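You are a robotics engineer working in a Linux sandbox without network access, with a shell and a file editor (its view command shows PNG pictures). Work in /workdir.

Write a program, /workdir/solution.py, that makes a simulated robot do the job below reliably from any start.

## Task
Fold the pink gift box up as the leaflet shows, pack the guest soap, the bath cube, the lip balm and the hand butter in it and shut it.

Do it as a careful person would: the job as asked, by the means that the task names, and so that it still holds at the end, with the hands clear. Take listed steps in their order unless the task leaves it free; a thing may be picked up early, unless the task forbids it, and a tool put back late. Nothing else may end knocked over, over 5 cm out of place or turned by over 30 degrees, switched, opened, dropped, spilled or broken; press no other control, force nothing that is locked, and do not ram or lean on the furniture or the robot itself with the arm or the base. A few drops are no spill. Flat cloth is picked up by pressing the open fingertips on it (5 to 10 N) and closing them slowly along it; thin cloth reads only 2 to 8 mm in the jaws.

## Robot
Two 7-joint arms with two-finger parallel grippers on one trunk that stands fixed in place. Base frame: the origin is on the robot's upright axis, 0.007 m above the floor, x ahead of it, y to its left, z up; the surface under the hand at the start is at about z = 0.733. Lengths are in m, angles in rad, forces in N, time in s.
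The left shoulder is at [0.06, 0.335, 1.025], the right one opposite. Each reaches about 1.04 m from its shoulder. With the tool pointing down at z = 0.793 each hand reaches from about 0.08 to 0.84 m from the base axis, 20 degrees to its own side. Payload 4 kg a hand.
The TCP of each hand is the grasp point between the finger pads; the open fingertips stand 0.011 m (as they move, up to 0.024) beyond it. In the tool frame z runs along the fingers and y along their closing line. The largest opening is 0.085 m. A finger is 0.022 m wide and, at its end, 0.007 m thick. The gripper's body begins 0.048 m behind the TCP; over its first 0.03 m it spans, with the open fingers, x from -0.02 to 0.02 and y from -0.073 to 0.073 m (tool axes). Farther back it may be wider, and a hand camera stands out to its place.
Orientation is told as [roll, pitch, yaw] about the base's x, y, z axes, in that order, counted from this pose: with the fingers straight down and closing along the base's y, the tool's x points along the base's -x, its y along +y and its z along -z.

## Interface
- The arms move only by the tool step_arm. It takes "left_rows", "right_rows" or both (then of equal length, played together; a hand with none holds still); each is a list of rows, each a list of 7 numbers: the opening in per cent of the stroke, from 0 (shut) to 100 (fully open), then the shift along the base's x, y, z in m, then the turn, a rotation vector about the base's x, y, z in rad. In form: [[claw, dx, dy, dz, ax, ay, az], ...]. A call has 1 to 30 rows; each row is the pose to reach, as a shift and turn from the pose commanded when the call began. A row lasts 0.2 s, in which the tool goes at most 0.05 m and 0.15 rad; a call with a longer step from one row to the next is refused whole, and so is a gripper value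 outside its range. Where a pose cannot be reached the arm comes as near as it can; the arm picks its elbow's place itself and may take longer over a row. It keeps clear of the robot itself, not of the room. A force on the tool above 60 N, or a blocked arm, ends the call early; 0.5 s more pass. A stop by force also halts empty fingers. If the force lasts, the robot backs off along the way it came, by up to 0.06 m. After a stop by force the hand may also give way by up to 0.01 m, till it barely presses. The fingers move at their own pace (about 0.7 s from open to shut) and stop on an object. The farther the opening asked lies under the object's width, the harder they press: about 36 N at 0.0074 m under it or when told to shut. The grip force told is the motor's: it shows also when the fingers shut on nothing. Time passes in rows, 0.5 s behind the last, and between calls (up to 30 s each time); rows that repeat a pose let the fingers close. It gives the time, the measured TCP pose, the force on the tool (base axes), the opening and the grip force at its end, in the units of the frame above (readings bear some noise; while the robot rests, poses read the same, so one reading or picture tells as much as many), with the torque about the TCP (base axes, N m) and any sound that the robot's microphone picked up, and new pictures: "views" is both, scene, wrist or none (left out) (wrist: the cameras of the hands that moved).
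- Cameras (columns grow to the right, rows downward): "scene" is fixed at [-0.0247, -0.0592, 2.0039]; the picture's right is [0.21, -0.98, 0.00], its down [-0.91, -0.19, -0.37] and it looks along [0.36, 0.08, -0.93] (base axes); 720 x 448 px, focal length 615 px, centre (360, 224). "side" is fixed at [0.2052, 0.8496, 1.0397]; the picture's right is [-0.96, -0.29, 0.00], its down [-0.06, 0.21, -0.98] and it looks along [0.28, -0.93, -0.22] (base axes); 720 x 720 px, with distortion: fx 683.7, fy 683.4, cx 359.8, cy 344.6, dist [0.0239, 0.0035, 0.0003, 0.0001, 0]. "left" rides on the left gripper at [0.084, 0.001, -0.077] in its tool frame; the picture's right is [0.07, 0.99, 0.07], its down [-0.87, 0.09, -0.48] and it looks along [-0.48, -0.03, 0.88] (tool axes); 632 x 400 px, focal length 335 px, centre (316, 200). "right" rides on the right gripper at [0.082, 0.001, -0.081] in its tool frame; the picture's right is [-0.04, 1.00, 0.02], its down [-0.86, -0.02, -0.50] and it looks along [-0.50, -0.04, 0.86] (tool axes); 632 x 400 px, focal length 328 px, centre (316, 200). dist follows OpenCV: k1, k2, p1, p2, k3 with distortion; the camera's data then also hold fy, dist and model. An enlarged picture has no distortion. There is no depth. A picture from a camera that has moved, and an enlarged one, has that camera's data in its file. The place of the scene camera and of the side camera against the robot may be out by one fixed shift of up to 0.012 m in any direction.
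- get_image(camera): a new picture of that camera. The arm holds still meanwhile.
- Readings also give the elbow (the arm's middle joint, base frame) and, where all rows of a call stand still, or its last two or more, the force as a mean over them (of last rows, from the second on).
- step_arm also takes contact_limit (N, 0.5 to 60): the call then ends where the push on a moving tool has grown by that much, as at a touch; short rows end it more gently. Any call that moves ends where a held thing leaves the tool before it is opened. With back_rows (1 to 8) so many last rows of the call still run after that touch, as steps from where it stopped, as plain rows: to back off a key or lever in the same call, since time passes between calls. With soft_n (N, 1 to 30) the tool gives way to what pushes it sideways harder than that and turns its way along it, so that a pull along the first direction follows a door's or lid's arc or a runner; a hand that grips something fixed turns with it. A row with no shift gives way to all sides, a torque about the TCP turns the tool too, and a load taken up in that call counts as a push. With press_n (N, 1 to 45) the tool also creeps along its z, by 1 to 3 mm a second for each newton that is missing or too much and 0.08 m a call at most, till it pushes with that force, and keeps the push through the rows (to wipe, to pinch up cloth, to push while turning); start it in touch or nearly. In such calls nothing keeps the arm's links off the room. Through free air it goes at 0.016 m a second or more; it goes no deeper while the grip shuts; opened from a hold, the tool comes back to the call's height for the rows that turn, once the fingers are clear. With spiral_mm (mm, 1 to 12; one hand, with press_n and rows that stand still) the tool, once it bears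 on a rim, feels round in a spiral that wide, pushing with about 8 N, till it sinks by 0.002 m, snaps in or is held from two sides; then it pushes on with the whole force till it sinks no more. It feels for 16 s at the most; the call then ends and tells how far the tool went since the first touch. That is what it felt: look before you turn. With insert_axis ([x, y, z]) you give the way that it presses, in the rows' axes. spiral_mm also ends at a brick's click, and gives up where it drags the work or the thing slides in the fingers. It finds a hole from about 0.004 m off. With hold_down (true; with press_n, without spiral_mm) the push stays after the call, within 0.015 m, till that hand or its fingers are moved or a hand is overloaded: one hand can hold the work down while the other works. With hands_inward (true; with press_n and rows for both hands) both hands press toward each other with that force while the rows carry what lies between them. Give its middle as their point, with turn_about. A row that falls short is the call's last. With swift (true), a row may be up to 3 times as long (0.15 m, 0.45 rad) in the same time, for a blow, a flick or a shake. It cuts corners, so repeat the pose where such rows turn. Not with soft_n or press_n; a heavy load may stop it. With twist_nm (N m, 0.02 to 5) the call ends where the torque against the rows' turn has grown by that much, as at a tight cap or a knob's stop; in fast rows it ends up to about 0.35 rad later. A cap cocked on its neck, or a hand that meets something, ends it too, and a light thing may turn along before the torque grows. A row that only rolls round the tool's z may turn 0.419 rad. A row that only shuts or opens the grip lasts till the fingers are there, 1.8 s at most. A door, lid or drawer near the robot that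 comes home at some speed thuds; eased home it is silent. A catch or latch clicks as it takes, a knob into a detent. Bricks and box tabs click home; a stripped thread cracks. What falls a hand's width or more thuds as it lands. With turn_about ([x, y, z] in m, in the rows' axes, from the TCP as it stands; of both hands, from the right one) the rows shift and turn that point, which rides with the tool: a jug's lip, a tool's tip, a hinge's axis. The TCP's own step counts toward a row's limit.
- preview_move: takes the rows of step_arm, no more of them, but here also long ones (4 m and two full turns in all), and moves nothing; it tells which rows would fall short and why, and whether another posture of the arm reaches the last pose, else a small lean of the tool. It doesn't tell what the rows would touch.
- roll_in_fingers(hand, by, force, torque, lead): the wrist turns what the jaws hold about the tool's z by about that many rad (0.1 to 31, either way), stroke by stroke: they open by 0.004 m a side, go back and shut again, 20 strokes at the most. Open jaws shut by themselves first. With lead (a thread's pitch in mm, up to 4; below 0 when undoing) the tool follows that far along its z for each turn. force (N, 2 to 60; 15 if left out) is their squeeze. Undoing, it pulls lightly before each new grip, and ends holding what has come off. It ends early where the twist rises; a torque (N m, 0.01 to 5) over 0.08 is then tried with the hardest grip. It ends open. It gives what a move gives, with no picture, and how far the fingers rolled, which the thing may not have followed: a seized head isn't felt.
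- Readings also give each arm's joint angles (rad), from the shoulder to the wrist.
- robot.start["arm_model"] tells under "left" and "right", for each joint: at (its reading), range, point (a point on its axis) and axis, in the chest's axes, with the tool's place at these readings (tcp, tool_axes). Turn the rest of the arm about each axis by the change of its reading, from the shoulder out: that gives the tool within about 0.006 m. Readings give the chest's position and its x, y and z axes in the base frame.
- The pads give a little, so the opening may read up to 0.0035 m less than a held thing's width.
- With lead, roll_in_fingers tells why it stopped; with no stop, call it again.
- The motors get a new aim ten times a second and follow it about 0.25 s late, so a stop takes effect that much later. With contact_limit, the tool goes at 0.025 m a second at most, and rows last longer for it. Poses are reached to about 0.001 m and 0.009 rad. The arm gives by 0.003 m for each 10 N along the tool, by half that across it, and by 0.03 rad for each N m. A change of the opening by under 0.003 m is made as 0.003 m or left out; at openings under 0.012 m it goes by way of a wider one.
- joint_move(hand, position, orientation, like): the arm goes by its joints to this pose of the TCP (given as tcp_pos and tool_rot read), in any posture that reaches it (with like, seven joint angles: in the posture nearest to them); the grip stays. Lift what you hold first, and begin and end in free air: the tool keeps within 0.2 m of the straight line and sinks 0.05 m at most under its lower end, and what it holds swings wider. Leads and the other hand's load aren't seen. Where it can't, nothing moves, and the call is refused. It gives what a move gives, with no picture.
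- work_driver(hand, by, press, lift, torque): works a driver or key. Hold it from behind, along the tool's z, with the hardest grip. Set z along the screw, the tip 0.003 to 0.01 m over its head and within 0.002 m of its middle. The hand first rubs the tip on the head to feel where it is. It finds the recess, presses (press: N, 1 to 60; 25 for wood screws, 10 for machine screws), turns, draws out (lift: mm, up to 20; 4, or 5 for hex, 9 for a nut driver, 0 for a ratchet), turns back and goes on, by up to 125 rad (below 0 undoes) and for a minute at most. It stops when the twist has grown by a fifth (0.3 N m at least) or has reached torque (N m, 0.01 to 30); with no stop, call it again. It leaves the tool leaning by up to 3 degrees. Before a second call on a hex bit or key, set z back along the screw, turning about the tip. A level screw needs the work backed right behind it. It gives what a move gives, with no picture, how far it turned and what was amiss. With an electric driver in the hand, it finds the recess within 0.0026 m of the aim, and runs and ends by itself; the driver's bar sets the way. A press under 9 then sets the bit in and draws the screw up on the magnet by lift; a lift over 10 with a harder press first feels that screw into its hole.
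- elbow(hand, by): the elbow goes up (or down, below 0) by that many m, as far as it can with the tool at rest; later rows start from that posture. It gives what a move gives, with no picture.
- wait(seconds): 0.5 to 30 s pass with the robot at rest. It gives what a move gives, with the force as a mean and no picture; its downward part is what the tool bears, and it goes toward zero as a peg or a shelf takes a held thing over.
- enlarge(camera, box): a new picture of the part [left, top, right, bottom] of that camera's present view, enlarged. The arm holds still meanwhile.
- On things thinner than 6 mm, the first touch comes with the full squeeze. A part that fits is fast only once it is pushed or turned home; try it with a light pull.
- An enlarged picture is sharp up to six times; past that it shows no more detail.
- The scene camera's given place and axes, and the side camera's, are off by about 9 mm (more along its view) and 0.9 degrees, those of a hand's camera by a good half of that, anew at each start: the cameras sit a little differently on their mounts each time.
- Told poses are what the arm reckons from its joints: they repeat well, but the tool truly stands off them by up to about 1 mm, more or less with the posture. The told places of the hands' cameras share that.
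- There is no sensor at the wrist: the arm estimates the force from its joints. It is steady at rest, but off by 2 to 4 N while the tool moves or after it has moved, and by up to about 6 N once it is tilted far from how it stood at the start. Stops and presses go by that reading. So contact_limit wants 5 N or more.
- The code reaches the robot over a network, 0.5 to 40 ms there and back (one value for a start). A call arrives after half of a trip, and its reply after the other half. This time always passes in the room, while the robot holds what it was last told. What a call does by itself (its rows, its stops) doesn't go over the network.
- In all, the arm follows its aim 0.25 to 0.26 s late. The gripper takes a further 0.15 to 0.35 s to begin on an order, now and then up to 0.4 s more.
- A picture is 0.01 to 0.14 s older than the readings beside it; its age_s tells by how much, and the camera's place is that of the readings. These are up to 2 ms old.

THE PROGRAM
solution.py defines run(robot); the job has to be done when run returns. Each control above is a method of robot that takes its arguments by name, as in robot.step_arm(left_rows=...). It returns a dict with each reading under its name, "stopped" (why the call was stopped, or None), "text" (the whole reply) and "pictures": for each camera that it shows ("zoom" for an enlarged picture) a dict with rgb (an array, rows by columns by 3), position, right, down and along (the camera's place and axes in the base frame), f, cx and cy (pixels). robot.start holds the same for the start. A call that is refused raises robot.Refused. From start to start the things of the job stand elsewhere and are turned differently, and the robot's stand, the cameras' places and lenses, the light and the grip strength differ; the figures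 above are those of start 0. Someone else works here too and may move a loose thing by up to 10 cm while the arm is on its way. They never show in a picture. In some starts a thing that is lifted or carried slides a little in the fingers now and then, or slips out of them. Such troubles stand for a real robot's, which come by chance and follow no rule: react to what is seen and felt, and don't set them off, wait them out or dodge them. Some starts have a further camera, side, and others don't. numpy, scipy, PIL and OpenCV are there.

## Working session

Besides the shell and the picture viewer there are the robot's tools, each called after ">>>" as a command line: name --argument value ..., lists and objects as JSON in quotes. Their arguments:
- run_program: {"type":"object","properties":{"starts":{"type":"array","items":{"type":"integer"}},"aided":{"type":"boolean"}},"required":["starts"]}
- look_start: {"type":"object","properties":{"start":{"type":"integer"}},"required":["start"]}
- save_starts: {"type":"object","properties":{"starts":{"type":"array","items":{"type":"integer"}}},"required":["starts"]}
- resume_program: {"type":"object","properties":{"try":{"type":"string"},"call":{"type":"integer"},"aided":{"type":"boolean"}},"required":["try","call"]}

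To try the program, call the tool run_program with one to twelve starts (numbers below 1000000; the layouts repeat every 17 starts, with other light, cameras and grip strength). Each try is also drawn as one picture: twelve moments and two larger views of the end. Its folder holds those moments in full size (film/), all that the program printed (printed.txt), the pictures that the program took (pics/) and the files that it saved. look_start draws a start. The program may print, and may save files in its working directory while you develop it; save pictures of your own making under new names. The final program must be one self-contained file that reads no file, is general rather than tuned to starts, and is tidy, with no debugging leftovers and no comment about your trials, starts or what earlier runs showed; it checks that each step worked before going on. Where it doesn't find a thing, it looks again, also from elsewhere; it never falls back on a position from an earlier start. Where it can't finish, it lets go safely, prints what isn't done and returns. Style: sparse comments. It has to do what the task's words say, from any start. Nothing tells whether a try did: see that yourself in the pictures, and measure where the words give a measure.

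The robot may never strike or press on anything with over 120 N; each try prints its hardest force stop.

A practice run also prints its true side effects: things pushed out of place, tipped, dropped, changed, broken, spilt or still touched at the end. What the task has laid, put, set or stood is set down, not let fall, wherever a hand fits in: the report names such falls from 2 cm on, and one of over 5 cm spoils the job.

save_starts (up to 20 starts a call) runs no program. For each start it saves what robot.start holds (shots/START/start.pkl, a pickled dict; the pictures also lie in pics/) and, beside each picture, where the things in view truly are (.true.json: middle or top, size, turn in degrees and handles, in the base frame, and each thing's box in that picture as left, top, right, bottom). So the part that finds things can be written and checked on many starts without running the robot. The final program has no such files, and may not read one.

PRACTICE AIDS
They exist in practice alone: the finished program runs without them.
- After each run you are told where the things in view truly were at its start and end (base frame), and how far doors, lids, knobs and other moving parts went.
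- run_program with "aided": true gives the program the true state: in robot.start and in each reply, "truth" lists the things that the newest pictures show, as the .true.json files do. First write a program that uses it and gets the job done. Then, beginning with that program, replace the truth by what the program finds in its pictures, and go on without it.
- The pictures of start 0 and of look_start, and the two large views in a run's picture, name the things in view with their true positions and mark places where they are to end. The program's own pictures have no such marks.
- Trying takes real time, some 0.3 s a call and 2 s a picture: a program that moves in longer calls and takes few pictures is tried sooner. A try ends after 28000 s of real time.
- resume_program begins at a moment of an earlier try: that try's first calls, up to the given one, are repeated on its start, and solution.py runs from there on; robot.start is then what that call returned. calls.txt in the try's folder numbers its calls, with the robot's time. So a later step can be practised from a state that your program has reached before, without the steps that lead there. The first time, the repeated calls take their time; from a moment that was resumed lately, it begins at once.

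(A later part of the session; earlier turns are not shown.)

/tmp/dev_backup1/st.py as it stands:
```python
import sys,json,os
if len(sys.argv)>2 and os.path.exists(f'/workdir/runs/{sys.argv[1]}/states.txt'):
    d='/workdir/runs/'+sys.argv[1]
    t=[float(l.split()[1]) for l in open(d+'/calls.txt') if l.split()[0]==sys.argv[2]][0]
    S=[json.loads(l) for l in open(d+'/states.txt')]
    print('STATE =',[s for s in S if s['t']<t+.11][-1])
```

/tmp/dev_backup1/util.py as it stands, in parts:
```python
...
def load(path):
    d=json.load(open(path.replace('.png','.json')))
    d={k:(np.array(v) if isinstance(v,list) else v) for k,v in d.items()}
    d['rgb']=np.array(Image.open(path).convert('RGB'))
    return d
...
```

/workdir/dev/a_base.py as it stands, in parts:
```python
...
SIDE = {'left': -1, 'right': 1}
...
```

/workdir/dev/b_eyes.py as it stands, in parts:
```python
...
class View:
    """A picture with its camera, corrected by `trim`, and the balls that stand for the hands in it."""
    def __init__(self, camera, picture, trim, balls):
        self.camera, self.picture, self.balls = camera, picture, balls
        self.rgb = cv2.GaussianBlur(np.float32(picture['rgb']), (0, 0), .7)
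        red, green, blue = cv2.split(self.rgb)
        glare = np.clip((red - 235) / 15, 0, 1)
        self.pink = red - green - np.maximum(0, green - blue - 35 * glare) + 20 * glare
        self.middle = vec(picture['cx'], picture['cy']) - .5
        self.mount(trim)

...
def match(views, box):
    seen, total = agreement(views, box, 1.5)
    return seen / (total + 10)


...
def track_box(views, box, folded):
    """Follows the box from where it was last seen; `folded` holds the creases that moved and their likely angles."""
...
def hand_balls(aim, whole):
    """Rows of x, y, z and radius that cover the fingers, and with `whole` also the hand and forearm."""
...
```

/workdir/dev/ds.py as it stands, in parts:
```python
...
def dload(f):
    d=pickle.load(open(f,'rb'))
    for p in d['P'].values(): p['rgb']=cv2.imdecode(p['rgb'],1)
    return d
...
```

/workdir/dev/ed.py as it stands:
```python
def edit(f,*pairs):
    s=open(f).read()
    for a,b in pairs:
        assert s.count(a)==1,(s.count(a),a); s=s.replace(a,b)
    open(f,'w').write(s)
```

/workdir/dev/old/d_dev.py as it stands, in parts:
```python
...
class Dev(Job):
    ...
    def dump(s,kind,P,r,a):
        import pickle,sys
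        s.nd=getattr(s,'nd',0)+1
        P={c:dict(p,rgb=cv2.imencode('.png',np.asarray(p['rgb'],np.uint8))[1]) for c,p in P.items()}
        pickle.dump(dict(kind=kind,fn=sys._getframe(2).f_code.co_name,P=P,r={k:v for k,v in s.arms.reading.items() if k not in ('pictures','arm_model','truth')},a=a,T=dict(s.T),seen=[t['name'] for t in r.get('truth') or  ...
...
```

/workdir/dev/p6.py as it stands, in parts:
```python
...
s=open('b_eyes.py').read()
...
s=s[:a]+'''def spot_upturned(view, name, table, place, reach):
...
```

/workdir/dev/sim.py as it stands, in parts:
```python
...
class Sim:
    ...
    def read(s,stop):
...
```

```bash
cd /workdir/dev && sed -n 420,790p c_job.py
```

```text
        over = ((105, 41, 36), (120, 39, 30), (140, 37, 24), (160, 34, 16), (184, 32, 10))
        self.go(hand, *[self.finger(hand, vec(87, 59.4) + polar(r, a), out, 34) for a, r, out in over], step=10)
        self.arms.wait(6)
        self.go(hand, self.finger(hand, (54, 40), 3, 34), self.finger(hand, (54, 26), 0, 34),
                self.jaws(hand, 14, 37, -8), step=7)
        self.arms.clicks = 0
        for gap, out in ((30, -6.5), (24, -4.5), (18, -2), (13, 0)):
            self.go(hand, self.jaws(hand, 15, gap, out), hold=2)
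        self.seat_tabs(hand)
        self.box.update({f'{hand} {name}': 90. for name in (*SIDE_CREASES, 'front ear', 'back ear')})
        check(self.arms.clicks >= 2, f'the {hand} tabs did not click into their slots')

    def seat_tabs(self, hand):
        for gap, out in ((9, 0), (5, -2), (0, -3)):
            self.go(hand, self.jaws(hand, 14, gap, out), hold=5)
            self.go(hand, self.jaws(hand, 7, gap, out), step=3)
            if self.arms.clicks >= 2:
                break
        self.go(hand, self.at(hand, 87, -6, 12, gap=30), hold=3)
        self.go(hand, self.at(hand, 87, -6, 75, gap=30))
        self.go(hand, self.at(hand, 87, -6, 73, 15, point=(5, 0, 0)), hold=2)
        for z in (52, 46):
            self.go(hand, self.at(hand, 87, -6, z, 15, point=(5, 0, 0)), step=5)
            if self.arms.clicks >= 2:
                break

    def hold_box(self, hand):
        """Keeps the fingers pressed on top of a finished side, clear of the lid's way."""
        self.go(hand, self.at(hand, 120, -15, 110, 70, 0, 90), self.at(hand, 87.5, -15, 80, 80, 0, 90), hold=1)
        self.go(hand, self.arms.aim[hand], hold=8, press_n=28, hold_down=True, insert_axis=[0, 0, -1])
        self.look()

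    def lock_right_side(self):
        self.pinch_front_wall('left')
        self.roll_side('right')

    def lock_left_side(self):
        self.let_front_wall_go()
        if self.tip('right')[2] > 80:
            self.pinch_front_wall('right')
        self.roll_side('left')

    def fold(self):
        self.place_blank()
        self.attempt(self.trim_cameras)
        self.attempt(self.raise_front_wall, creases=('floor', 'front wall', 'back wall'))
        self.attempt(self.raise_back_wall, creases=('back wall',))
        for hand in ('right', 'left'):
            self.attempt(self.fold_ears, hand, creases=('back wall', hand + ' front ear', hand + ' back ear'))
        self.attempt(self.right_back_wall, 'left', creases=('back wall',))
        self.attempt(self.crease_side, 'left', creases=('left outer wall',))
        self.attempt(self.lock_right_side, creases=['right ' + name for name in SIDE_CREASES])
        self.attempt(self.lock_left_side, creases=['left ' + name for name in SIDE_CREASES])
        self.let_front_wall_go()
        self.both(**{h: [self.shifted(h, z=50), self.lookout(h)] for h in SIDE})
        self.look({hand + ' outer wall': 90 for hand in SIDE})
        check(min(self.box[hand + ' outer wall'] for hand in SIDE) > 80, 'a side has sprung open')

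    def beside_box(self, place):
        return self.in_box_frame(vec(*place, 0))[:2]

    def overlook(self, x, y):
        """The right hand's view from straight over this place in the box frame, or as near as the lid allows."""
        eye = self.at('right', max(x, 150), y, 230)[:3]
        aims = [np.r_[eye - rot(z=yaw) @ rot(y=lean) @ vec(-84, 0, 91), polar(lean, yaw), yaw, 85]
                for lean, yaw in product((29, 20, 10), (-90, -60, -120))]
        aim = max(aims, key=lambda other: min(25, reach_margin('right', other)))
        now = self.arms.aim['right']
        self.arms.move({'right': [raised(now, max(0, aim[2] - 50 - now[2])), aim]})
        return self.views('right')[0]

    def right_of_box(self, spots):
        return [spot for spot in spots if 180 < spot.place[0] < 760 and 90 < self.beside_box(spot.place)[0] < 620]

    def loose(self, name, view):
        """Where the view shows this gift to the right of the box, the likeliest place first."""
        gift = GIFTS[name]
        return [spot for spot in self.right_of_box(spot_gifts(view, name, self.box['z'], .04))
                if spot.off_hue < gift.sure_range or spot.lies_flat and spot.is_round == gift.is_round]

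    def inspect(self, name, place):
        """Looks down on the place, and from the side too if the gift does not lie flat; gives footprints and view."""
        views, masks = [], []
        for aside in (0, 110):
            x, y = self.beside_box(place)
            views.append(self.overlook(x + aside, y + (aside if y < 30 else -aside)))
            spot = next((s for s in self.loose(name, views[-1]) if np.linalg.norm(s.place - place) < 45), None)
            if spot and not aside:
                place = spot.place
                if spot.lies_flat:
                    return [spot], views[0]
            masks.append(spot.mask if spot else np.zeros(views[-1].pink.shape, np.uint8))
        spots = (fit_tumbled(name, views, masks, place, self.box['z'])
                 or spot_upturned(views[0], name, self.box['z'], place, 32, 22 if masks[1].any() else 50))
        return self.right_of_box(spots), views[0]

    def find_gift(self, name):
        """Looks for the gift, first where the tray stands and then elsewhere."""
        for x, y in ((350, 0), (220, -30), (330, 120), (470, 0), (220, 100), (350, -70)):
            overview = self.overlook(x, y)
            spots = self.loose(name, overview) or self.loose(name, *self.views('scene'))
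            upturned = self.right_of_box(spot_upturned(overview, name, self.box['z'], overview.eye[:2], 120, 30))
            for glimpse in spots[:1] + upturned + spots[1:2]:
                found, view = self.inspect(name, glimpse.place)
                if found:
                    return found[0], view
        raise Failed(f'the {name} was not found')

    def best_grip(self, name, spot, view, tried):
        """The grip with most room for the fingers, the hand and the arm, shunning the yaws that were `tried`."""
        others = [other.outline for kind in GIFTS for other in spot_gifts(view, kind, self.box['z'])
                  if np.linalg.norm(other.place - spot.place) > 20]
        packing_yaw = self.box['yaw'] + 90

        def ease(grip):
            yaw, half = grip.aim[5], grip.aim[6] / 2
            fingers = [spot.place + polar(x, yaw) + polar(s * (half + y), yaw + 90)
                       for x, y, s in product((-13, 0, 11), (0, 13), (-1, 1))]
            room = [-cv2.pointPolygonTest(outline, point.tolist(), True) for point in fingers for outline in others]
            camera_way = [self.beside_box(spot.place - polar(100, a)) for a in span(yaw, packing_yaw, 10)]
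            hits_box = any(x < (160 if y > 10 else 107) for x, y in camera_way)
            return (4 * min([5, *room]) + min(25, reach_margin('right', grip.aim)) - .03 * abs(yaw + 80)
                    - 10 * (spot.length > 1.25 * grip.width) - 60 * hits_box
                    - 9 * sum(abs(wrap(yaw - old, 180)) < 30 for old in tried))

        grips, is_disc = [], GIFTS[name].is_round and spot.height < 30
        heading = np.degrees(np.arctan2(*(spot.place - SHOULDER['right'][:2])[::-1]))
        for turn in range(-360, 360, 15 if is_disc else 90):
            yaw, width = spot.yaw + turn, spot.width if turn % 180 and not is_disc else spot.length
            if -165 - heading < yaw < max(42 - heading, packing_yaw + 12):
                aim = np.r_[spot.place, self.box['z'] + 11, polar(-14, yaw), yaw, min(85, width + 14)]
                grips.append(Grip(raised(aim, 120), aim, width, 12))
        return max(grips, key=ease)

    def grip_by_wall(self, spot):
        """The grip for drawing a gift away from the box, with the hand leaning clear of the wall and the lid."""
        x, y = np.transpose([self.beside_box(point) for point in spot.outline[:, 0]])
        x, y, width = (x.min() + x.max()) / 2, (y.min() + y.max()) / 2, np.ptp(y)
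        way = [self.at('right', max(least, x), y, z, 50, 0, 90, min(85, width + 16))
               for least, z in ((190, 110), (105, 11.5))]
        return Grip(*way, width, width - spot.width + 9)

    def grasp(self, grip):
        self.go('right', raised(grip.aim, 32), step=25)
        self.arms.move({'right': grip.aim}, step=5, contact_limit=8)
        if self.arms.measured('right')[2] < grip.aim[2] + 5:
            for squeeze in span(3, grip.slack, 3):
                self.go('right', self.shifted('right', gap=grip.width - squeeze), hold=4)
                if self.arms.reading['right_gripper_force'] > 14:
                    return True
        self.go('right', self.shifted('right', z=3, gap=grip.aim[6]), hold=3)
        return False

    def pick(self, name):
        """Grips the gift lengthwise; first draws it from the box, turns it or lays it flat if that is needed."""
        last, tried = np.inf, []
        for _ in range(12):
            spot, view = self.find_gift(name)
            by_wall = self.beside_box(spot.place)[0] < 195
            grip = self.grip_by_wall(spot) if by_wall else self.best_grip(name, spot, view, tried)
            self.hover('right', grip.approach, raised(grip.aim, spot.height + 25))
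            places = [last] + [other.place for other in spot_gifts(*self.views('right'), name, self.box['z'])]
            last = spot.place
            if min(np.linalg.norm(place - spot.place) for place in places) > 5:
                continue
            crosswise = not by_wall and spot.length > 1.25 * grip.width
            if not self.grasp(grip):
                tried.append(grip.aim[5])
                self.stand_back('right', raised(grip.aim, 45), grip.approach)
            elif by_wall or crosswise or spot.height > 30:
                tried = []
                self.set_aside(-14 if crosswise else 50)
            else:
                return
            self.look()
        raise Failed(f'the {name} could not be gripped')

    def set_aside(self, out):
        """Sets the gripped gift down where it is free on all sides, with the hand leaning `out`."""
        width, gap = self.arms.gap('right'), self.arms.aim['right'][6]
        aim = self.at('right', 212, -10, self.tip('right')[2] - TRAY_FLOOR, out, 0, 90, gap)
        self.hover('right', self.shifted('right', z=35), raised(aim, 40), raised(aim, 18), step=35, carrying=True)
        self.arms.move({'right': aim}, step=4, contact_limit=8)
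        self.go('right', self.shifted('right', z=2, gap=min(85, width + 14)), hold=3)
        self.stand_back('right', self.shifted('right', z=70))

    def put(self, name):
        """Carries the gripped gift low over the side wall and sets it down at its place in the box."""
        x, y = GIFTS[name].place
        width, gap = self.arms.gap('right'), self.arms.aim['right'][6]
        lowest = self.tip('right')[2] - TRAY_FLOOR + CARD + .09 * width

        def over_place(z):
            return self.at('right', x, y, lowest + z, -10 * np.sign(x), -14, 0, gap)

        beside = [self.at('right', x, -12, z, 0, -14, 0, gap) for x, z in ((160, 56), (135, 96))]
        lifted = self.shifted('right', z=40)
        turning = (lifted + beside[0]) / 2
        turning[:2] = self.at('right', max(212, self.beside_box(turning[:2])[0]), -12, 0)[:2]
        self.hover('right', lifted, turning, *beside, over_place(80), step=35, carrying=True)
        self.go('right', over_place(36), step=15, carrying=True)
        check(self.arms.grips('right'), f'the {name} slipped out of the fingers')
        self.arms.move({'right': over_place(0)}, step=4, contact_limit=8)
        self.go('right', self.shifted('right', gap=width + 7), hold=3)
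        self.go('right', self.shifted('right', x=-4 * np.sign(x), y=-3, z=22), step=10)

    def packed(self, name):
        """Looks into the box, from two sides if need be, whether the gift lies in it beside those packed before."""
        def new(spots, others):
            places = [self.beside_box(spot.place) for spot in spots]
            return [place for place in places if (abs(place) < (75, 50)).all()
                    and all(np.linalg.norm(place - self.stowed[other]) > 28 for other in others)]

        for x, y in ((0, 0), (GIFTS[name].place[0], 15)):
            self.go('right', self.at('right', x, y, 110, 0, -14, 0, 60))
            views = self.views('right', 'left')
            alike = [other for other in self.stowed if abs(GIFTS[other].hue - GIFTS[name].hue) < 40]
            inside = (new([spot for view in views for spot in spot_gifts(view, name, self.box['z'])], alike)
                      or new(spot_upturned(views[1], name, self.box['z'], self.origin[:2], 62, 50), self.stowed))
            if inside:
                self.stowed[name] = inside[0]
                break
        self.stand_back('right', self.at('right', 120, -30, 150, 20, -14, 0, 60))
        self.look()
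        return name in self.stowed

    def pack(self, name):
        for _ in range(4):
            try:
                self.pick(name)
                self.put(name)
            except Failed:
                self.set_down()
                self.let_go()
                self.stand_back('right')
                self.look()
                self.go('right', self.at('right', 120, -30, 150, 20, -14, 0, 60))
            if self.packed(name):
                return
        raise Failed(f'the {name} did not get into the box')

    def set_down(self):
        """Lowers a gift that is still gripped till it rests on something."""
        if self.arms.grips('right') and self.arms.gap('right') > 12:
            self.arms.move({'right': self.shifted('right', z=8 - self.tip('right')[2])}, step=5, contact_limit=8)

    def on_lid(self, lid, flap, along, off=0.):
        """y and z of the place `along` the tuck flap from its crease and `off` its middle, outward."""
        turn = self.box['back wall'] + lid
        hinge = vec(54, 1.5) + polar(58, self.box['back wall'])
        return hinge + polar(104.3, turn) + polar(along, turn + flap) + polar(off, turn + flap - 90)

    def slide_box(self):
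        """Slides the packed box to where the right arm has room to tuck the lid in."""
        self.limber_right_arm()
        self.pinch_front_wall('left', 38)
        goal = {**self.box, 'x': 445., 'y': np.clip(110, self.box['y'] - 120, self.box['y']), 'yaw': -90.}
        way = [self.at('left', 40, -54, z, 28, 0, 90, box=goal) for z in (38, 36)]
        self.go('left', self.shifted('left', z=2), *way, step=12)
        self.box = goal
        self.look()

    def limber_right_arm(self):
        """Brings the arm back into its best posture, well away from the box."""
        away = self.at('right', 330, -10, 270, 45, 0, 90, 60, box=self.squared())
        self.arms.move({'right': away})
        with suppress(Failed):
            self.arms.unwind('right', away)
        self.stand_back('right')

    def fold_tuck_flap(self, goal=125):
        def grip(flap, gap, x=58):
            return self.at('right', x, *self.on_lid(2, flap, 36), 90, 0, 358 - self.box['back wall'] - flap, gap)

        self.pinch_front_wall('left', 38)
        now = self.box['tuck flap']
        self.hover('right', self.at('right', 170, 20, 200, 55, 0, 230, 40), grip(now, 40, 150))
        self.go('right', grip(now, 40), step=25)
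        self.go('right', grip(now, 6), hold=4)
        self.go('right', *[grip(a, 6) for a in span(now, goal, 8)])
        self.arms.wait(6)
        self.go('right', *[grip(a, 6) for a in span(goal, 68, 8)])
        self.go('right', grip(68, 20), hold=2)
        self.go('right', grip(68, 20, 160), self.lookout('right'), self.side_view('right', 200))
        self.look({'tuck flap': 67})
        self.stand_back('right')
        check(self.box['tuck flap'] > 45, 'the tuck flap does not stay folded')

    def fold_wing(self, hand, gap=12):
        def fork(angle):
            x, y = vec(79.5, 57) + polar(41, -angle)
            back = np.interp(angle, (30, 60, 90), (13, 6.5, 0))
            return self.at(hand, x, y, 110, 60, 0, 90, 56, point=(-11, -28 - back, 0))

        self.pinch_front_wall(OTHER[hand], 38)
        self.go(hand, self.at(hand, 160, 110, 130, 60, 0, 90, 56), fork(-20))
        self.go(hand, *[fork(a) for a in span(-20, 135, 12)], step=15)
        self.go(hand, self.at(hand, 50, 59, 110, 60, 0, 90, gap, point=(-11, gap / 2, 0)), hold=3, step=5)
        self.arms.wait(6)
        self.go(hand, fork(135), hold=2)
        self.go(hand, fork(110), fork(85), self.at(hand, 150, 40, 130, 60, 0, 90, 56), step=15)
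        self.stand_back(hand)
        self.look({hand + ' lid wing': 94})
        check(self.box[hand + ' lid wing'] > 82, f'the {hand} wing of the lid does not stay folded')

    def lower_lid(self):
        def behind(lid):
            off = finger_standoff(1, self.box['back wall'] + lid + 8)
            return self.at('right', 10, *self.on_lid(lid, 0, -20, off), 28, 8, 90, point=(11, 0, 0))

        self.go('right', self.at('right', 130, 100, 180, 35, 5, 90), behind(-12))
        self.go('right', *[behind(a) for a in (*span(-12, 54, 10), *span(46, 14, 8))], step=15)
        self.stand_back('right', self.shifted('right', z=40))
        self.look({'lid': 21})

    def on_corner(self, lid, flap, above=0.):
        """The right hand's aim with one fingertip on the lid and the other on the tuck flap."""
        front, rear = self.on_lid(lid, flap, 27, 1.5), self.on_lid(lid, 0, -22, 1.5)
        y, z = rear - front
        middle = (front + rear) / 2 + polar(above, 65 + lid)
        out = np.interp(lid, (31, 56), (30, 12))
        return self.at('right', -10, *middle, out, -np.degrees(np.arctan2(z, y)), 90, np.hypot(y, z), point=(8, 0, 0))

    def tuck_lid_in(self, flap=113):
        lids = np.maximum((31, 45, 56), min(self.box['lid'] + 2, 60))
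        beside = self.on_corner(lids[0], 45, 35) + vec(0, -60, 15, 0, 0, 0, 0)
        self.hover('right', beside, self.on_corner(lids[0], 45, 30))
        self.go('right', *map(self.on_corner, lids, (65, 90, flap)), step=5)
        self.go('right', *[self.on_corner(a, flap) for a in span(lids[-1], 71, 3)])
        self.go('right', self.on_corner(75, 80), self.on_corner(80, 30), step=3)
        self.go('right', self.on_corner(84, 0), self.on_corner(94, 0), step=3)
        self.arms.wait(8)
        self.go('right', self.on_corner(84, 0), step=2)
        self.stand_back('right', self.shifted('right', z=70))

    def close_lid(self):
        self.let_front_wall_go()
        self.limber_right_arm()
        self.hold_box('left')
        if self.box['lid'] < 15:
            self.lower_lid()
        self.tuck_lid_in()
        self.stand_back('left', self.shifted('left', x=5, z=30))
        self.both(**{h: self.side_view(h, 130) for h in SIDE})
        self.box['tuck flap'] = 88.
        self.look({'lid': 90})
        check(self.box['lid'] > 78, 'the lid does not stay shut')

    def shut(self):
        self.attempt(self.slide_box)
        self.attempt(self.fold_tuck_flap, creases=('lid', 'tuck flap'))
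        for hand in ('right', 'left'):
            self.attempt(self.fold_wing, hand, creases=('lid', hand + ' lid wing'))
        self.attempt(self.close_lid, creases=('lid', 'tuck flap'))

    def run(self):
        steps = [('folding the box', self.fold), *[(f'packing the {name}', partial(self.pack, name)) for name in GIFTS],
                 ('shutting the box', self.shut)]
        for i, (_, step) in enumerate(steps):
            try:
                step()
            except Failed as trouble:
                with suppress(Failed):
                    self.set_down()
                    self.let_go()
                print(f'Not done: {", ".join(what for what, _ in steps[i:])} ({trouble}).')
                return
        print('The box is folded, packed and shut.')
```

```bash
cd /workdir/dev && cat d_dev.py ds.py sm.py pk.sh ed.py g13.py g14.py; ls ../runs | tail -30
```

```text
import sys,json,pickle,time
def fm(v): return '['+' '.join('%.0f'%x for x in v)+']'
def short(n): return ''.join('G' if w=='wing' else w[0] for w in n.split())
def caller():
    f=sys._getframe(2)
    while f.f_code.co_name in ('go','both','press','stand_back','hover','move','wait','views','look','log','<genexpr>'): f=f.f_back
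    return f
class Dev(Job):
    def __init__(s,robot):
        Job.__init__(s,robot); s.T={}; s.shown={}; s.note(robot.start); s.sim=type(robot).__name__=='Sim'; s.nd=0
        st=min(globals().get('STATES',[]),key=lambda q:abs(q['t']-robot.start['t']),default=None)
        if st:
            s.box=st['box']; s.shown=st['shown']; s.pincher=st['pincher']; s.arms.aim={h:vec(*a) for h,a in st['aim'].items()}; s.trims={h:vec(*a) for h,a in st['trims'].items()}
            s.T={**st['T'],**s.T}
        mv,wt=s.arms.move,s.arms.wait
        def move(ways,*a,**k): r=mv(ways,*a,**k); s.log(ways,r); return r
        def wait(t): wt(t); s.log({})
        s.arms.move,s.arms.wait=move,wait
        def init(e,text): Exception.__init__(e,text); o=(s.arms.reading['t'],'FAILED',[f.name for f in __import__('traceback').extract_stack()[-5:-1] if f.name not in ('check','go','both')],text[:110]); s.say(*o); s.sim or print(*o)
        Failed.__init__=init
    def note(s,r):
        for t in r.get('truth') or []: s.T[t['name'].replace('pink gift box ','')]=t
    def off(s):
        b=s.T['pink gift box']; return np.r_[s.in_box_frame(vec(*b['centre'])*1000)-(0,0,1.5),b['yaw']-s.box['yaw'],b['tilt']]
    def log(s,hs,stop=None):
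        r=s.arms.reading; s.note(r); B=rot(z=s.box['yaw']).T; o=[]; f=caller()
        for h in hs:
            w=np.reshape(hs[h],(-1,7))[-1]; m=s.arms.measured(h); e=B@(m-w)[:3]; F=B@s.arms.force(h); ea=(m-w)[3:6]
            if abs(e).max()>3.2 or abs(F).max()>6.5: o.append(f'{h[0].upper()}e{fm(e)}F{fm(F)}')
            if abs(ea).max()>2.5: o.append(f'{h[0].upper()}rot{fm(ea)}')
            if abs(s.arms.gap(h)-w[6])>4.7: o.append(f'{h[0].upper()}gap{s.arms.gap(h):.1f}')
            if not stop and (w!=s.arms.aim[h]).any(): o.append('SYNC')
        if 'pink gift box' in s.T and abs(s.off()).max()>2.5: o.append('box'+fm(s.off()))
        for n,t in s.T.items():
            if 'now' in t and abs(t['now']-s.shown.get(n,0))>1.4: s.shown[n]=t['now']; o.append('%s=%.0f'%(short(n),t['now']))
        if s.sim:
            o.append('| '+' '.join('%s:%.0f'%kv for kv in s.robot.cont.items() if kv[1]>.15)); s.robot.cont={}
            if s.robot.film: s.robot.snap('%s %d'%(r['t'],f.f_lineno),**s.robot.view)
        o+=[l[:190] for l in r['text'].split('\n') if l and not l.startswith(('t:','left_','right_','chest','left joints allow','right joints allow'))]
        if s.arms.clicks!=getattr(s,'cl',0): s.cl=s.arms.clicks; o.append('clicks=%d'%s.cl)
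        if o: s.say(r['t'],f.f_code.co_name[-9:],*o)
        s.state(f)
    def state(s,f):
        r=s.arms.reading
        if not s.sim: open('states.txt','a').write(json.dumps(dict(t=r['t'],fn=f.f_code.co_name,q={h:r[h+'_joint angles'] for h in SIDE},el={h:r[h+'_elbow'] for h in SIDE},box=s.box,pincher=s.pincher,trims={h:list(a) for h,a in s.trims.items()},shown=s.shown,aim={h:list(a) for h,a in s.arms.aim.items()},T={n:{k:v for k,v in t.items() if k in ('centre','yaw','tilt','now','size','foot_top_z')} for n,t in s.T.items()}),default=float)+'\n')
    def say(s,*o): print(*o,file=None if s.sim else open('log.txt','a'))
    def views(s,*cams):
        V=s.V=Job.views(s,*cams); s.nd+=1
        P={v.camera:dict(v.picture,rgb=cv2.imencode('.png',np.asarray(v.picture['rgb'],np.uint8))[1]) for v in V}
        pickle.dump(dict(fn=caller().f_code.co_name,P=P,r={k:v for k,v in s.arms.reading.items() if k not in ('pictures','arm_model','truth')},a=getattr(s,'folded',None),T=dict(s.T),box=dict(s.box),trims=s.trims,aim=dict(s.arms.aim)),open('d%03d.pkl'%s.nd,'wb'))
        return V
    def look(s,folded=None):
        if s.sim:
            b=s.T['pink gift box']
            if b['tilt']<3: s.box.update(x=b['centre'][0]*1000,y=b['centre'][1]*1000,yaw=b['yaw'])
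            s.box.update({n:s.T[n]['now'] for n in PANELS if n in s.T}); s.box['floor']=b['tilt']*('floor' in (folded or {})); return 0
        s.folded=folded or {}; m=Job.look(s,folded); s.folded=None; f=caller(); s.state(f)
        s.say(s.arms.reading['t'],'LOOK d%d'%s.nd,f.f_code.co_name[-9:],'moved %.0f match %.2f'%(m,match(s.V,s.box)),*['%s~%.0f'%(short(n),s.box[n]) for n in PANELS if n in (folded or {}) or n in s.T and abs(s.T[n]['now']-s.box[n])>5],*(['err',s.off().round(1).tolist()] if 'pink gift box' in s.T and abs(s.off()).max()>1.6 else []))
        return m
    def push_blank(s,goal):
        p=lambda b:fm([b[k] for k in ('x','y','z','yaw')]); a=p(s.box); Job.push_blank(s,goal); s.say('DRAG',a,'goal',p(goal),'now',p(s.box),*([s.off().round(1)] if s.T else []))
    def find_gift(s,name):
        spot,view=Job.find_gift(s,name); t=s.T.get(name)
        s.say('GIFT d%d'%s.nd,name,fm(s.beside_box(spot.place)),'%.0fx%.0fx%.0f'%(spot.length,spot.width,spot.height),'flat' if hasattr(spot,'mask') else 'FIT',*(['err',fm(vec(*t['centre'][:2])*1000-spot.place),'z%.0f'%(t['centre'][2]*1000-s.box['z']),'tilt',t.get('tilt')] if t else [])); return spot,view
    def grasp(s,g):
        r=Job.grasp(s,g); s.say('GRASP spin %.0f w %.0f gap %.0f reach %.0f'%(s.box['yaw']+90-g.aim[5],g.width,s.arms.gap('right'),reach_margin('right',g.aim)),r); return r
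    def set_aside(s,out): s.say('ASIDE',out); Job.set_aside(s,out)
    def packed(s,name):
        r=Job.packed(s,name); s.say('PACKED',name,r,*([fm(s.in_box_frame(vec(*s.T[name]['centre'])*1000))] if name in s.T else [])); return r
class Dropper(Dev):
    dropped=()
    def rng(s): return np.random.default_rng(int(abs(s.robot.start['left_tcp_pos'][0])*1e4)+len(s.dropped)+SEED)
    def best_grip(s,name,spot,view,tried):
        if name=='guest soap' and name not in s.dropped and s.rng().random()<.4: tried=[spot.yaw]*4
        return Job.best_grip(s,name,spot,view,tried)
    def set_aside(s,out):
        if not s.dropped: s.put('guest soap')
        Dev.set_aside(s,out)
    def put(s,name):
        if name in s.dropped: return Dev.put(s,name)
        g=s.rng(); kind=g.random(); s.dropped+=(name,); gap=s.arms.aim['right'][6]
        if kind<.55:
            x=g.choice([118,135,170,215]); spin=90 if x<150 else g.uniform(50,100); y=g.uniform(-40,-10) if x<200 else g.uniform(0,70)
            a=s.at('right',x,y,30,*polar(58,90-spin),spin,gap); far=s.at('right',x+50,y,40,*polar(58,90-spin),spin,gap)
            s.go('right',s.shifted('right',z=50),raised(far,30),far,a,step=35); s.arms.move({'right':raised(a,-18)},step=4,contact_limit=8)
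            a=s.at('right',x,y,17,*polar(68,90-spin),spin,gap); s.arms.move({'right':a},step=4,contact_limit=12)
            s.go('right',s.shifted('right',gap=gap+18),hold=3); s.go('right',s.shifted('right',x=20,z=70))
        else:
            x=g.choice([230,180,150,135,118,105])
            way=[s.at('right',a,-12,z,0,-14,0,gap) for a,z in ((160,56),(135,96),(x,np.interp(x,(135,160),(96,56)))) if a>=x]
            s.go('right',s.shifted('right',z=40),*way,step=35); s.go('right',s.shifted('right',gap=gap+8),hold=2); s.go('right',s.shifted('right',gap=gap+18),hold=3)
        s.say('DROP',name,'tumble' if kind<.55 else 'drop',x); raise Failed('dropped')
SEED=0
import pickle,glob,numpy as np,cv2
def dload(f):
    d=pickle.load(open(f,'rb'))
    for p in d['P'].values(): p['rgb']=cv2.imdecode(p['rgb'],1)
    return d
def sheet(ims,cols,path='/tmp/m.png',w=None):
    w=w or min(720,1896//cols); ims=[cv2.resize(i,(w,i.shape[0]*w//i.shape[1]),interpolation=cv2.INTER_AREA) for i in ims]; h=max(i.shape[0] for i in ims)
    ims=[np.pad(i,((0,h-i.shape[0]),(0,0),(0,0))) for i in ims]; ims+=[ims[0]*0]*(-len(ims)%cols)
    cv2.imwrite(path,np.vstack([np.hstack(ims[i:i+cols]) for i in range(0,len(ims),cols)])[...,::-1])
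def label(im,t): im=np.ascontiguousarray(im).copy(); cv2.putText(im,str(t),(4,18),0,.6,(255,255,0),2); return im
import sys,glob,re,numpy as np,collections
for r in sorted(glob.glob(f'../runs/{sys.argv[1]}*')):
    o=[]; F=collections.defaultdict(float); mm=1
    for l in open(r+'/log.txt'):
        w=l.split()
        for m in re.findall(r'F\[(.*?)\]',l): F[w[1]]=max(F[w[1]],np.linalg.norm(np.array(m.split(),float)))
        if 'FAILED' in l: o.append(w[0]+' FAIL '+l.split(']')[-1].strip()[:50])
        elif 'out of reach' in l: o.append(f'{w[0]} {w[1]} OOR')
        elif 'left the tool' in l: o.append(f'{w[0]} {w[1]} LEFT')
        elif 'stopped' in l and w[1] not in ('touch',): o.append(f'{w[0]} {w[1]} stop')
        elif 'SYNC' in l: o.append(f'{w[0]} {w[1]} SYNC')
        if 'heard' in l and 'thud' in l: o.append(f'{w[0]} {w[1]} THUD')
        if w[1]=='LOOK':
            m=float(w[7]); mv=float(w[5]); e=re.search(r'err \[(.*)\]',l); e=np.abs(np.array(e[1].split(','),float)) if e else np.zeros(5)
            if m<.7 or mv>9 or max(e[0],e[1],e[3])>2.5: o.append(f'{w[0]} {w[2]} {w[3]} mv{mv:.0f} m{m} e{e[:2].max():.0f}')
        if w[0]=='PACKED' and 'False' in l: o.append(l.strip())
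    print(r[8:],'; '.join(o),'|',' '.join(f'{k}:{v:.0f}' for k,v in F.items() if v>36))
for r in "$@"; do echo "== $r"; sed -n '/^GIFT/,$p' ../runs/$r/log.txt | grep -E "^(GIFT|GRASP|ASIDE|DROP|PACKED)|left the|FAILED .*stopped|box\[|moved [1-9][0-9]" | sed -E 's/guest |bath |lip |hand //; s/stopped in row [0-9]+ \(right hand\): //; s/; the commanded.*//; s/ reach [0-9]+//; s/(force on the tool).*/force/' | cut -c1-130; done
def edit(f,*pairs):
    s=open(f).read()
    for a,b in pairs:
        assert s.count(a)==1,(s.count(a),a); s=s.replace(a,b)
    open(f,'w').write(s)
from ds import *
import sys
for f in ('a_base.py','b_eyes.py','c_job.py'): exec(open(f).read())
def mkviews(d): return [View(c,d['P'][c],d['trims'][c],np.vstack([hand_balls(d['aim'][h],h!=c) for h in SIDE])) for c in d['P']]
d=dload('../runs/056_start335/d082.pkl'); V=mkviews(d); b=track_box(V,d['box'],d['a']); ims=[]
print({k:round(b[k],1) for k in ('x','y','yaw','back wall','lid','tuck flap','right lid wing')},[round(x*1000,1) for x in d['T']['pink gift box']['centre']],[d['T'][k]['now'] for k in ('back wall','lid','tuck flap')],[round(d['box'][k],1) for k in ('x','y','back wall','lid')])
b0=fit_box(V,{**d['box'],**d['a']},{'x': 8, 'y': 8, 'yaw': 3},set(PANELS)-{'tuck flap'})
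print([(a,round(likeness(V,{**b0,'tuck flap':a}))) for a in range(16,92,4)])
for ang in (28,68):
  for v in V:
    im=d['P'][v.camera]['rgb'].copy(); e=v.edges(panel_frames({**b0,'tuck flap':ang})); m=v.misses(e,2)
    for p,k in zip(e.pixels,m): cv2.circle(im,tuple(np.int32(p)),2,(0,255,0) if np.isfinite(k) else (0,0,255),-1)
    ims.append(label(im,f'{v.camera} {ang}'))
sheet(ims,2,w=632)
from ds import *
for f in ('a_base.py','b_eyes.py','c_job.py'): exec(open(f).read())
for r in sorted(glob.glob('../runs/047*')+glob.glob('../runs/05[256]*')):
    for f in sorted(glob.glob(r+'/d*.pkl')):
        d=pickle.load(open(f,'rb'))
        if d['fn']=='fold_tuck_flap' and 'right' in d['P']:
            d=dload(f); v=View('right',d['P']['right'],d['trims']['right'],np.zeros((0,4)))
            b={**d['box'],'tuck flap':d['T']['tuck flap']['now']}; F=panel_frames(b)[list(PANELS).index('tuck flap')]
            P=np.array([F[:3,:3]@(x,240,0)+F[:3,3] for x in (-50,0,50)]); c=v.sample(v.rgb,v.project(P)[None])[0]
            print(r[-3:],c[[0,2]].astype(int).tolist(),int(np.percentile(v.rgb[...,0],99)),end=' | ')
            break
051_start312
051_start313
051_start314
052_start305
052_start310
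052_start312
052_start313
052_start314
052_start315
053_start312
054_start312
055_start320
055_start321
055_start322
055_start323
055_start324
055_start325
055_start326
055_start327
055_start328
055_start329
056_start330
056_start331
056_start332
056_start333
056_start334
056_start335
056_start336
056_start343
056_start346
```

```bash
cd /workdir/dev && python3 g14.py; echo; cat > g15.py <<'E'
from ds import *
import sys
# white level of the cameras
for r in sorted(glob.glob('../runs/05[56]*')):
    o={'left':[],'right':[],'scene':[]}
    for f in sorted(glob.glob(r+'/d*.pkl'))[::4]:
        d=dload(f)
        for c,p in d['P'].items():
            g=cv2.GaussianBlur(np.float32(p['rgb']),(0,0),.7)
            o[c].append(np.percentile(g[...,0],99.5))
    print(r[-3:],*[f'{c} {min(v):.0f} {np.median(v):.0f} {max(v):.0f} |' for c,v in o.items() if v])
E
python3 g15.py
```

```text
201 [[250, 246, 233], [254, 254, 244]] 252 | 202 [[254, 245, 224], [252, 249, 230]] 254 | 204 [[253, 223, 227], [254, 236, 240]] 254 | 205 [[253, 200, 198], [252, 208, 207]] 254 | 206 [[254, 219, 211], [254, 227, 219]] 254 | 207 [[254, 213, 204], [253, 216, 209]] 254 | 208 [[249, 195, 179], [253, 205, 189]] 251 | 305 [[233, 207, 205], [244, 221, 220]] 242 | 310 [[253, 254, 254], [254, 254, 254]] 254 | 312 [[254, 213, 227], [254, 228, 246]] 254 | 314 [[253, 226, 235], [254, 238, 247]] 254 | 320 [[248, 202, 204], [245, 206, 207]] 246 | 321 [[223, 191, 205], [227, 195, 208]] 227 | 322 [[239, 214, 228], [239, 217, 230]] 240 | 323 [[254, 222, 211], [253, 228, 217]] 254 | 324 [[235, 200, 195], [241, 209, 202]] 240 | 325 [[201, 156, 170], [213, 169, 182]] 210 | 326 [[240, 201, 194], [244, 209, 201]] 245 | 327 [[249, 207, 208], [246, 212, 213]] 247 | 328 [[243, 195, 206], [245, 201, 211]] 245 | 329 [[254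, 215, 221], [254, 228, 236]] 254 | 330 [[254, 221, 201], [254, 226, 206]] 254 | 331 [[254, 241, 252], [254, 247, 254]] 254 | 332 [[230, 199, 211], [233, 207, 220]] 232 | 333 [[240, 208, 219], [250, 222, 234]] 247 | 334 [[253, 201, 215], [253, 213, 225]] 254 | 335 [[206, 210, 202], [210, 219, 212]] 209 | 336 [[251, 201, 204], [254, 207, 209]] 253 | 343 [[253, 209, 219], [254, 213, 222]] 254 | 346 [[254, 203, 210], [254, 216, 224]] 254 | 
320 left 200 231 255 | right 213 254 255 | scene 255 255 255 |
321 left 189 218 242 | right 185 212 237 | scene 251 252 255 |
322 left 209 223 249 | right 199 226 254 | scene 254 254 254 |
323 left 214 249 255 | right 236 255 255 | scene 252 252 253 |
324 left 208 227 243 | right 195 241 255 | scene 255 255 255 |
325 left 183 199 224 | right 186 226 253 | scene 241 243 245 |
326 left 168 221 245 | right 191 246 255 | scene 247 247 248 |
327 left 246 254 255 | right 182 225 252 | scene 255 255 255 |
328 left 251 255 255 | right 219 245 255 | scene 255 255 255 |
329 left 205 221 236 | right 227 255 255 | scene 241 242 242 |
330 left 165 196 213 | right 204 237 255 | scene 250 250 250 |
331 left 213 236 255 | right 214 255 255 | scene 244 244 244 |
332 left 221 254 255 | right 184 225 254 | scene 221 222 222 |
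333 left 209 226 255 | right 182 213 235 | scene 247 247 248 |
334 left 218 246 255 | right 224 246 255 | scene 255 255 255 |
335 left 220 244 255 | right 161 183 222 | scene 249 249 250 |
336 left 187 225 243 | right 202 251 255 | scene 255 255 255 |
343 left 200 235 255 | right 238 255 255 | scene 255 255 255 |
346 left 205 235 255 | right 224 249 255 | scene 252 252 253 |
```

```bash
cd /workdir/dev && python3 g13.py
```

```text
{'x': np.float64(443.3), 'y': np.float64(134.9), 'yaw': np.float64(-90.0), 'back wall': np.float64(87.5), 'lid': np.float64(2.9), 'tuck flap': np.float64(28.0), 'right lid wing': np.float64(-0.8)} [446.0, 132.0, 743.0] [90.0, 1.2, 68.4] [np.float64(443.8), np.float64(132.9), np.float64(87.8), np.float64(2.1)]
[(16, 338), (20, 340), (24, 345), (28, 354), (32, 348), (36, 340), (40, 339), (44, 339), (48, 340), (52, 340), (56, 340), (60, 340), (64, 339), (68, 338), (72, 336), (76, 337), (80, 337), (84, 337), (88, 337)]
```

View /tmp/m.png

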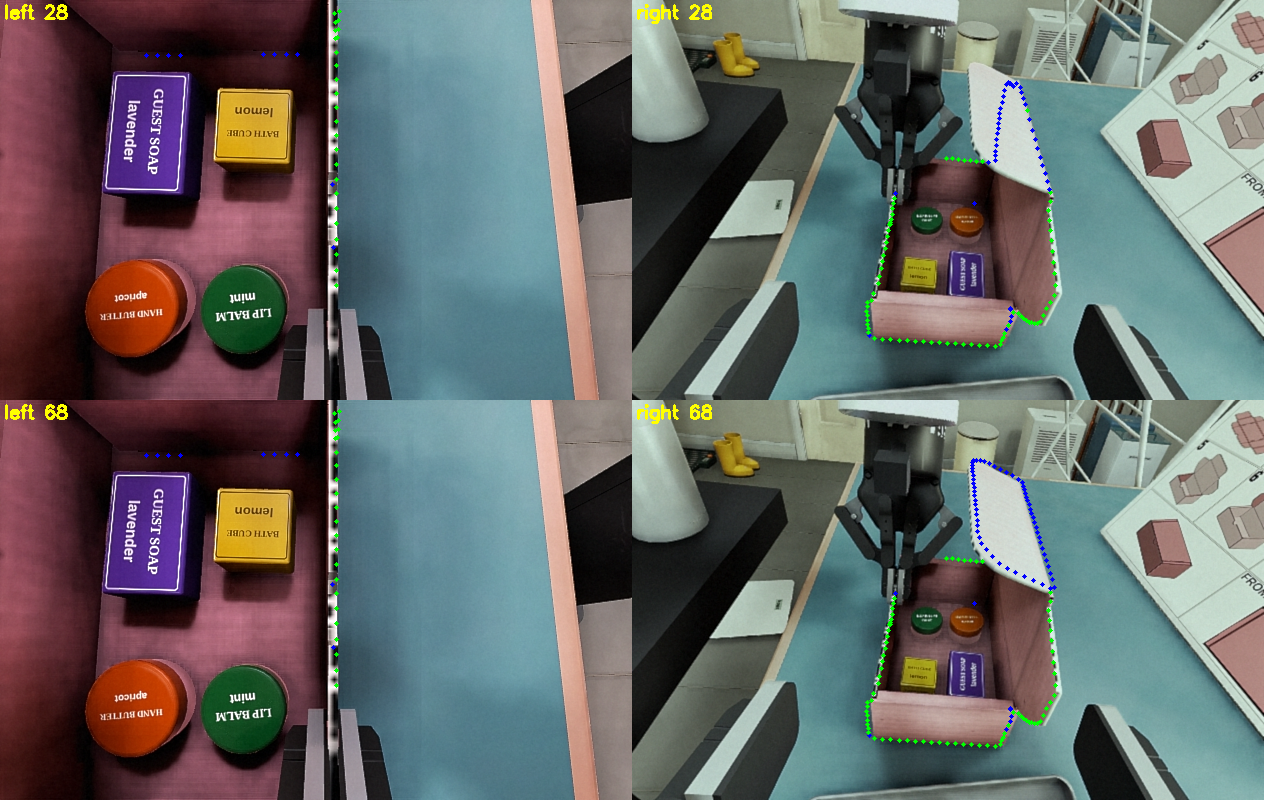

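```bash
cd /workdir/dev && cp b_eyes.py /tmp/b_old.py && cat > e1.py <<'E'
from ed import edit
edit('b_eyes.py',("        glare = np.clip((red - 235) / 15, 0, 1)\n","        white = max(195, np.percentile(red[::2, ::2], 99.5))\n        glare = np.float32(np.clip((red / white - .92) / .06, 0, 1))\n"))
E
python3 e1.py; cat > g16.py <<'E'
from ds import *
import sys
cv2.setNumThreads(1)
for f in ('a_base.py',sys.argv[1],'c_job.py'): exec(open(f).read())
def mkviews(d): return [View(c,d['P'][c],d['trims'][c],np.vstack([hand_balls(d['aim'][h],h!=c) for h in SIDE])) for c in d['P']]
R={}
for r in sorted(glob.glob('../runs/05[56]*')):
    for f in sorted(glob.glob(r+'/d*.pkl')):
        d=pickle.load(open(f,'rb'))
        if not d['a'] or 'left' not in d['P']: continue
        d=dload(f); V=mkviews(d); b=track_box(V,d['box'],d['a'])
        t=d['T']['pink gift box']
        R[f[8:]]=(d['fn'],match(V,b),{k:b[k]-d['T'][k]['now'] for k in d['a'] if k in d['T'] and 'now' in d['T'][k]},np.hypot(b['x']-t['centre'][0]*1000,b['y']-t['centre'][1]*1000))
pickle.dump(R,open(sys.argv[2],'wb'))
E
export OMP_NUM_THREADS=1 OPENBLAS_NUM_THREADS=1; time (python3 g16.py /tmp/b_old.py /tmp/old.pkl & python3 g16.py b_eyes.py /tmp/new.pkl; wait)
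cat > g17.py <<'E'
import pickle,numpy as np
o,n=(pickle.load(open(f'/tmp/{x}.pkl','rb')) for x in ('old','new'))
print(len(o),np.mean([v[1] for v in o.values()]),np.mean([v[1] for v in n.values()]))
for k in o:
    eo,en=(max([0,*map(abs,x[k][2].values())]) for x in (o,n))
    if abs(o[k][1]-n[k][1])>.06 or abs(eo-en)>3 or abs(o[k][3]-n[k][3])>1: print(k,o[k][0],'m %.2f %.2f ang %.0f %.0f pos %.1f %.1f'%(o[k][1],n[k][1],eo,en,o[k][3],n[k][3]))
E
python3 g17.py
```

```text
324 0.8659499949512043 0.8689841675450909
055_start320/d023.pkl lift_side m 0.73 0.61 ang 1 5 pos 5.7 2.7
055_start321/d023.pkl lift_side m 0.80 0.73 ang 0 0 pos 4.3 4.6
055_start321/d068.pkl close_lid m 0.80 0.84 ang 7 2 pos 2.0 2.1
055_start322/d064.pkl close_lid m 0.83 0.84 ang 2 7 pos 2.4 2.4
055_start324/d012.pkl lift_front_wall m 0.83 0.90 ang 0 0 pos 1.0 0.9
055_start324/d028.pkl lift_side m 0.77 0.79 ang 1 2 pos 4.5 2.9
055_start325/d028.pkl lift_side m 0.82 0.74 ang 0 1 pos 2.2 1.8
055_start326/d012.pkl lift_front_wall m 0.79 0.90 ang 1 1 pos 0.9 0.7
055_start327/d071.pkl close_lid m 0.82 0.85 ang 7 2 pos 1.2 1.3
055_start329/d068.pkl close_lid m 0.82 0.85 ang 8 0 pos 1.7 1.7
056_start333/d021.pkl fold_ears m 0.73 0.80 ang 1 1 pos 0.5 0.6
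056_start333/d030.pkl lift_side m 0.84 0.78 ang 3 3 pos 1.5 1.5
056_start334/d023.pkl lift_side m 0.84 0.78 ang 0 0 pos 2.4 2.9
056_start334/d064.pkl close_lid m 0.88 0.81 ang 7 6 pos 0.3 0.8
056_start335/d011.pkl break_back_crease m 0.63 0.87 ang 0 0 pos 2.7 2.5
056_start335/d013.pkl lift_front_wall m 0.83 0.93 ang 0 1 pos 0.1 0.2
056_start335/d014.pkl raise_front_wall m 0.86 0.92 ang 1 0 pos 0.5 0.8
056_start335/d082.pkl fold_tuck_flap m 0.64 0.82 ang 40 1 pos 3.9 3.5
056_start335/d089.pkl attempt m 0.84 0.90 ang 1 1 pos 0.5 0.5
056_start335/d092.pkl fold_tuck_flap m 0.63 0.86 ang 48 1 pos 2.4 2.1
real	6m2.796s
user	11m56.271s
sys	0m1.322s
```

```bash
cd /workdir/dev && bash pk.sh 056_start330 056_start335 055_start327; ls ../runs/056_start330 | grep -v pkl; sed -n '1,5p' ../runs/056_start330/calls.txt; grep -n "put" ../runs/056_start330/log.txt | cut -c1-260
```

```text
== 056_start330
GIFT d33 soap [324 40] 54x35x20 flat err [0 -0] z14 tilt 0
GRASP spin 83 w 54 gap 54 True
PACKED soap True [34 22 13]
GIFT d38 cube [391 -52] 39x37x23 flat err [0 2] z15 tilt 0
GRASP spin 91 w 37 gap 35 True
446.4 put the held thing left the tool
446.4 FAILED ['put'] an arm was stopped: the held thing left the tool
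PACKED cube True [40 -23 14]
GIFT d44 balm [324 -52] 39x39x18 flat err [0 -0] z14 tilt 0
GRASP spin 76 w 39 gap 38 True
PACKED balm True [-37 -19 12]
GIFT d49 butter [386 39] 41x40x22 flat err [-0 1] z16 tilt 0
GRASP spin 75 w 41 gap 40 True
PACKED butter True [-38 22 14]
547.8 slide_box box[91 6 1 -0 0] bw=90
== 056_start335
GIFT d34 soap [287 75] 53x35x20 flat err [0 -0] z15 tilt 0
GRASP spin 79 w 53 gap 53 True
416.9 put Re[192 -32 -41]F[-1 2 -1] Rrot[6 -3 -40] the held thing left the tool
416.9 FAILED ['hover'] an arm was stopped: the held thing left the tool
PACKED soap False [227 4 11]
GIFT d41 soap [227 3] 50x34x20 flat err [1 0] z11 tilt 0
GRASP spin 87 w 50 gap 53 True
457.2 put Re[119 -34 -27]F[-2 1 -2] Rrot[0 -10 0] the held thing left the tool
457.2 FAILED ['hover'] an arm was stopped: the held thing left the tool
PACKED soap False [167 -15 11]
GIFT d49 soap [166 -15] 52x32x20 flat err [0 -1] z11 tilt 0
GRASP spin 90 w 34 gap 34 True
ASIDE 50
GIFT d53 soap [212 -10] 52x32x20 flat err [1 1] z11 tilt 0
GRASP spin 1 w 52 gap 53 True
PACKED soap True [33 22 14]
GIFT d58 cube [363 -17] 32x31x23 flat err [1 -0] z16 tilt 0
GRASP spin 89 w 31 gap 32 True
545.2 put Re[298 5 -41]F[-0 0 0] Rrot[12 2 -76] the held thing left the tool
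545.2 FAILED ['hover'] an arm was stopped: the held thing left the tool
PACKED cube False [364 -16 16]
GIFT d65 cube [364 -17] 32x31x23 flat err [1 0] z16 tilt 0
GRASP spin 88 w 31 gap 32 True
PACKED cube True [36 -22 15]
GIFT d70 balm [294 -21] 34x34x18 flat err [1 -0] z14 tilt 0
GRASP spin 86 w 34 gap 34 True
PACKED balm True [-37 -20 13]
GIFT d75 butter [353 77] 36x36x22 flat err [-0 -1] z16 tilt 0
GRASP spin 86 w 36 gap 37 True
PACKED butter True [-36 23 15]
676.9 slide_box box[121 19 1 -1 0]
684.5 tuck_flap box[1 3 1 -0 0]
685.8 tuck_flap box[-0 3 1 -0 0]
691.8 tuck_flap box[-0 3 1 1 0] l=5 rlG=-12 tf=120
698.3 tuck_flap box[-0 3 1 1 0]
700.6 tuck_flap box[-0 3 1 -0 0] l=1 rlG=-1 tf=68
702.1 tuck_flap box[-0 3 1 -0 0]
714.7 tuck_flap box[3 3 1 -0 0]
716.0 let_go box[2 3 1 -0 0]
717.9 let_go box[2 3 1 -0 0]
719.2 let_go box[2 3 1 -0 0]
720.6 let_go box[2 3 1 -0 0]
721.6 attempt box[2 3 1 -0 0]
== 055_start327
GIFT d33 soap [301 35] 53x35x20 flat err [-1 -1] z14 tilt 0
GRASP spin 64 w 53 gap 53 True
411.8 put Re[237 -7 -41]F[1 1 1] Rrot[6 -0 -50] the held thing left the tool
411.8 FAILED ['hover'] an arm was stopped: the held thing left the tool
PACKED soap False [302 34 14]
GIFT d40 soap [301 35] 53x34x20 flat err [-0 -0] z14 tilt 0
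GRASP spin 61 w 53 gap 53 True
PACKED soap True [32 22 13]
GIFT d45 cube [399 -52] 33x33x23 flat err [-1 -0] z14 tilt 0
GRASP spin 54 w 33 gap 32 True
PACKED cube True [37 -21 14]
GIFT d50 balm [329 -50] 38x37x18 flat err [0 -0] z13 tilt 0
GRASP spin 72 w 38 gap 38 True
PACKED balm True [-35 -20 13]
GIFT d55 butter [364 58] 35x35x22 flat err [-1 -0] z15 tilt 0
GRASP spin 83 w 35 gap 36 True
PACKED butter True [-35 24 14]
573.5 slide_box box[118 1 1 2 0]
calls.txt
film
film.png
log.txt
pics
printed.txt
solution.py
states.txt
1 3.2 s step_arm
2 6.3 s step_arm
3 7.3 s wait
4 7.3 s get_image
5 7.3 s get_image
154:446.4 put stopped in row 3 (right hand): the held thing left the tool; the commanded pose is now the measured one
155:446.4 FAILED ['put'] an arm was stopped: stopped in row 3 (right hand): the held thing left the tool; the commanded pose is now the
```

```bash
cd /workdir/dev && cat st.py; python3 - <<'E'
import json
for r in ('056_start335','056_start330'):
    S=[json.loads(l) for l in open(f'../runs/{r}/states.txt')]
    t=[s['t'] for s in S if s['fn']=='fold'][-1]
    C=[l.split() for l in open(f'../runs/{r}/calls.txt')]
    print(r,t,[c for c in C if abs(float(c[1])-t)<.3])
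E
cat ../runs/056_start330/printed.txt | cut -c1-400
```

```text
import sys,json,os
a=sys.argv[1:]; out=[]
for run,call in zip(a[::2],a[1::2]):
    d='/workdir/runs/'+run
    t=[float(l.split()[1]) for l in open(d+'/calls.txt') if l.split()[0]==call][0]
    S=[json.loads(l) for l in open(d+'/states.txt')]
    out.append([s for s in S if s['t']<t+.11][-1])
if out: print('STATES =',out)
056_start335 398.9 [['255', '398.9', 's', 'wait'], ['256', '398.9', 's', 'get_image'], ['257', '398.9', 's', 'get_image']]
056_start330 394.0 [['253', '394.0', 's', 'wait'], ['254', '394.0', 's', 'get_image'], ['255', '394.1', 's', 'get_image']]
446.4 FAILED ['put'] an arm was stopped: stopped in row 3 (right hand): the held thing left the tool; the commanded pose is now the
The box is folded, packed and shut.
```

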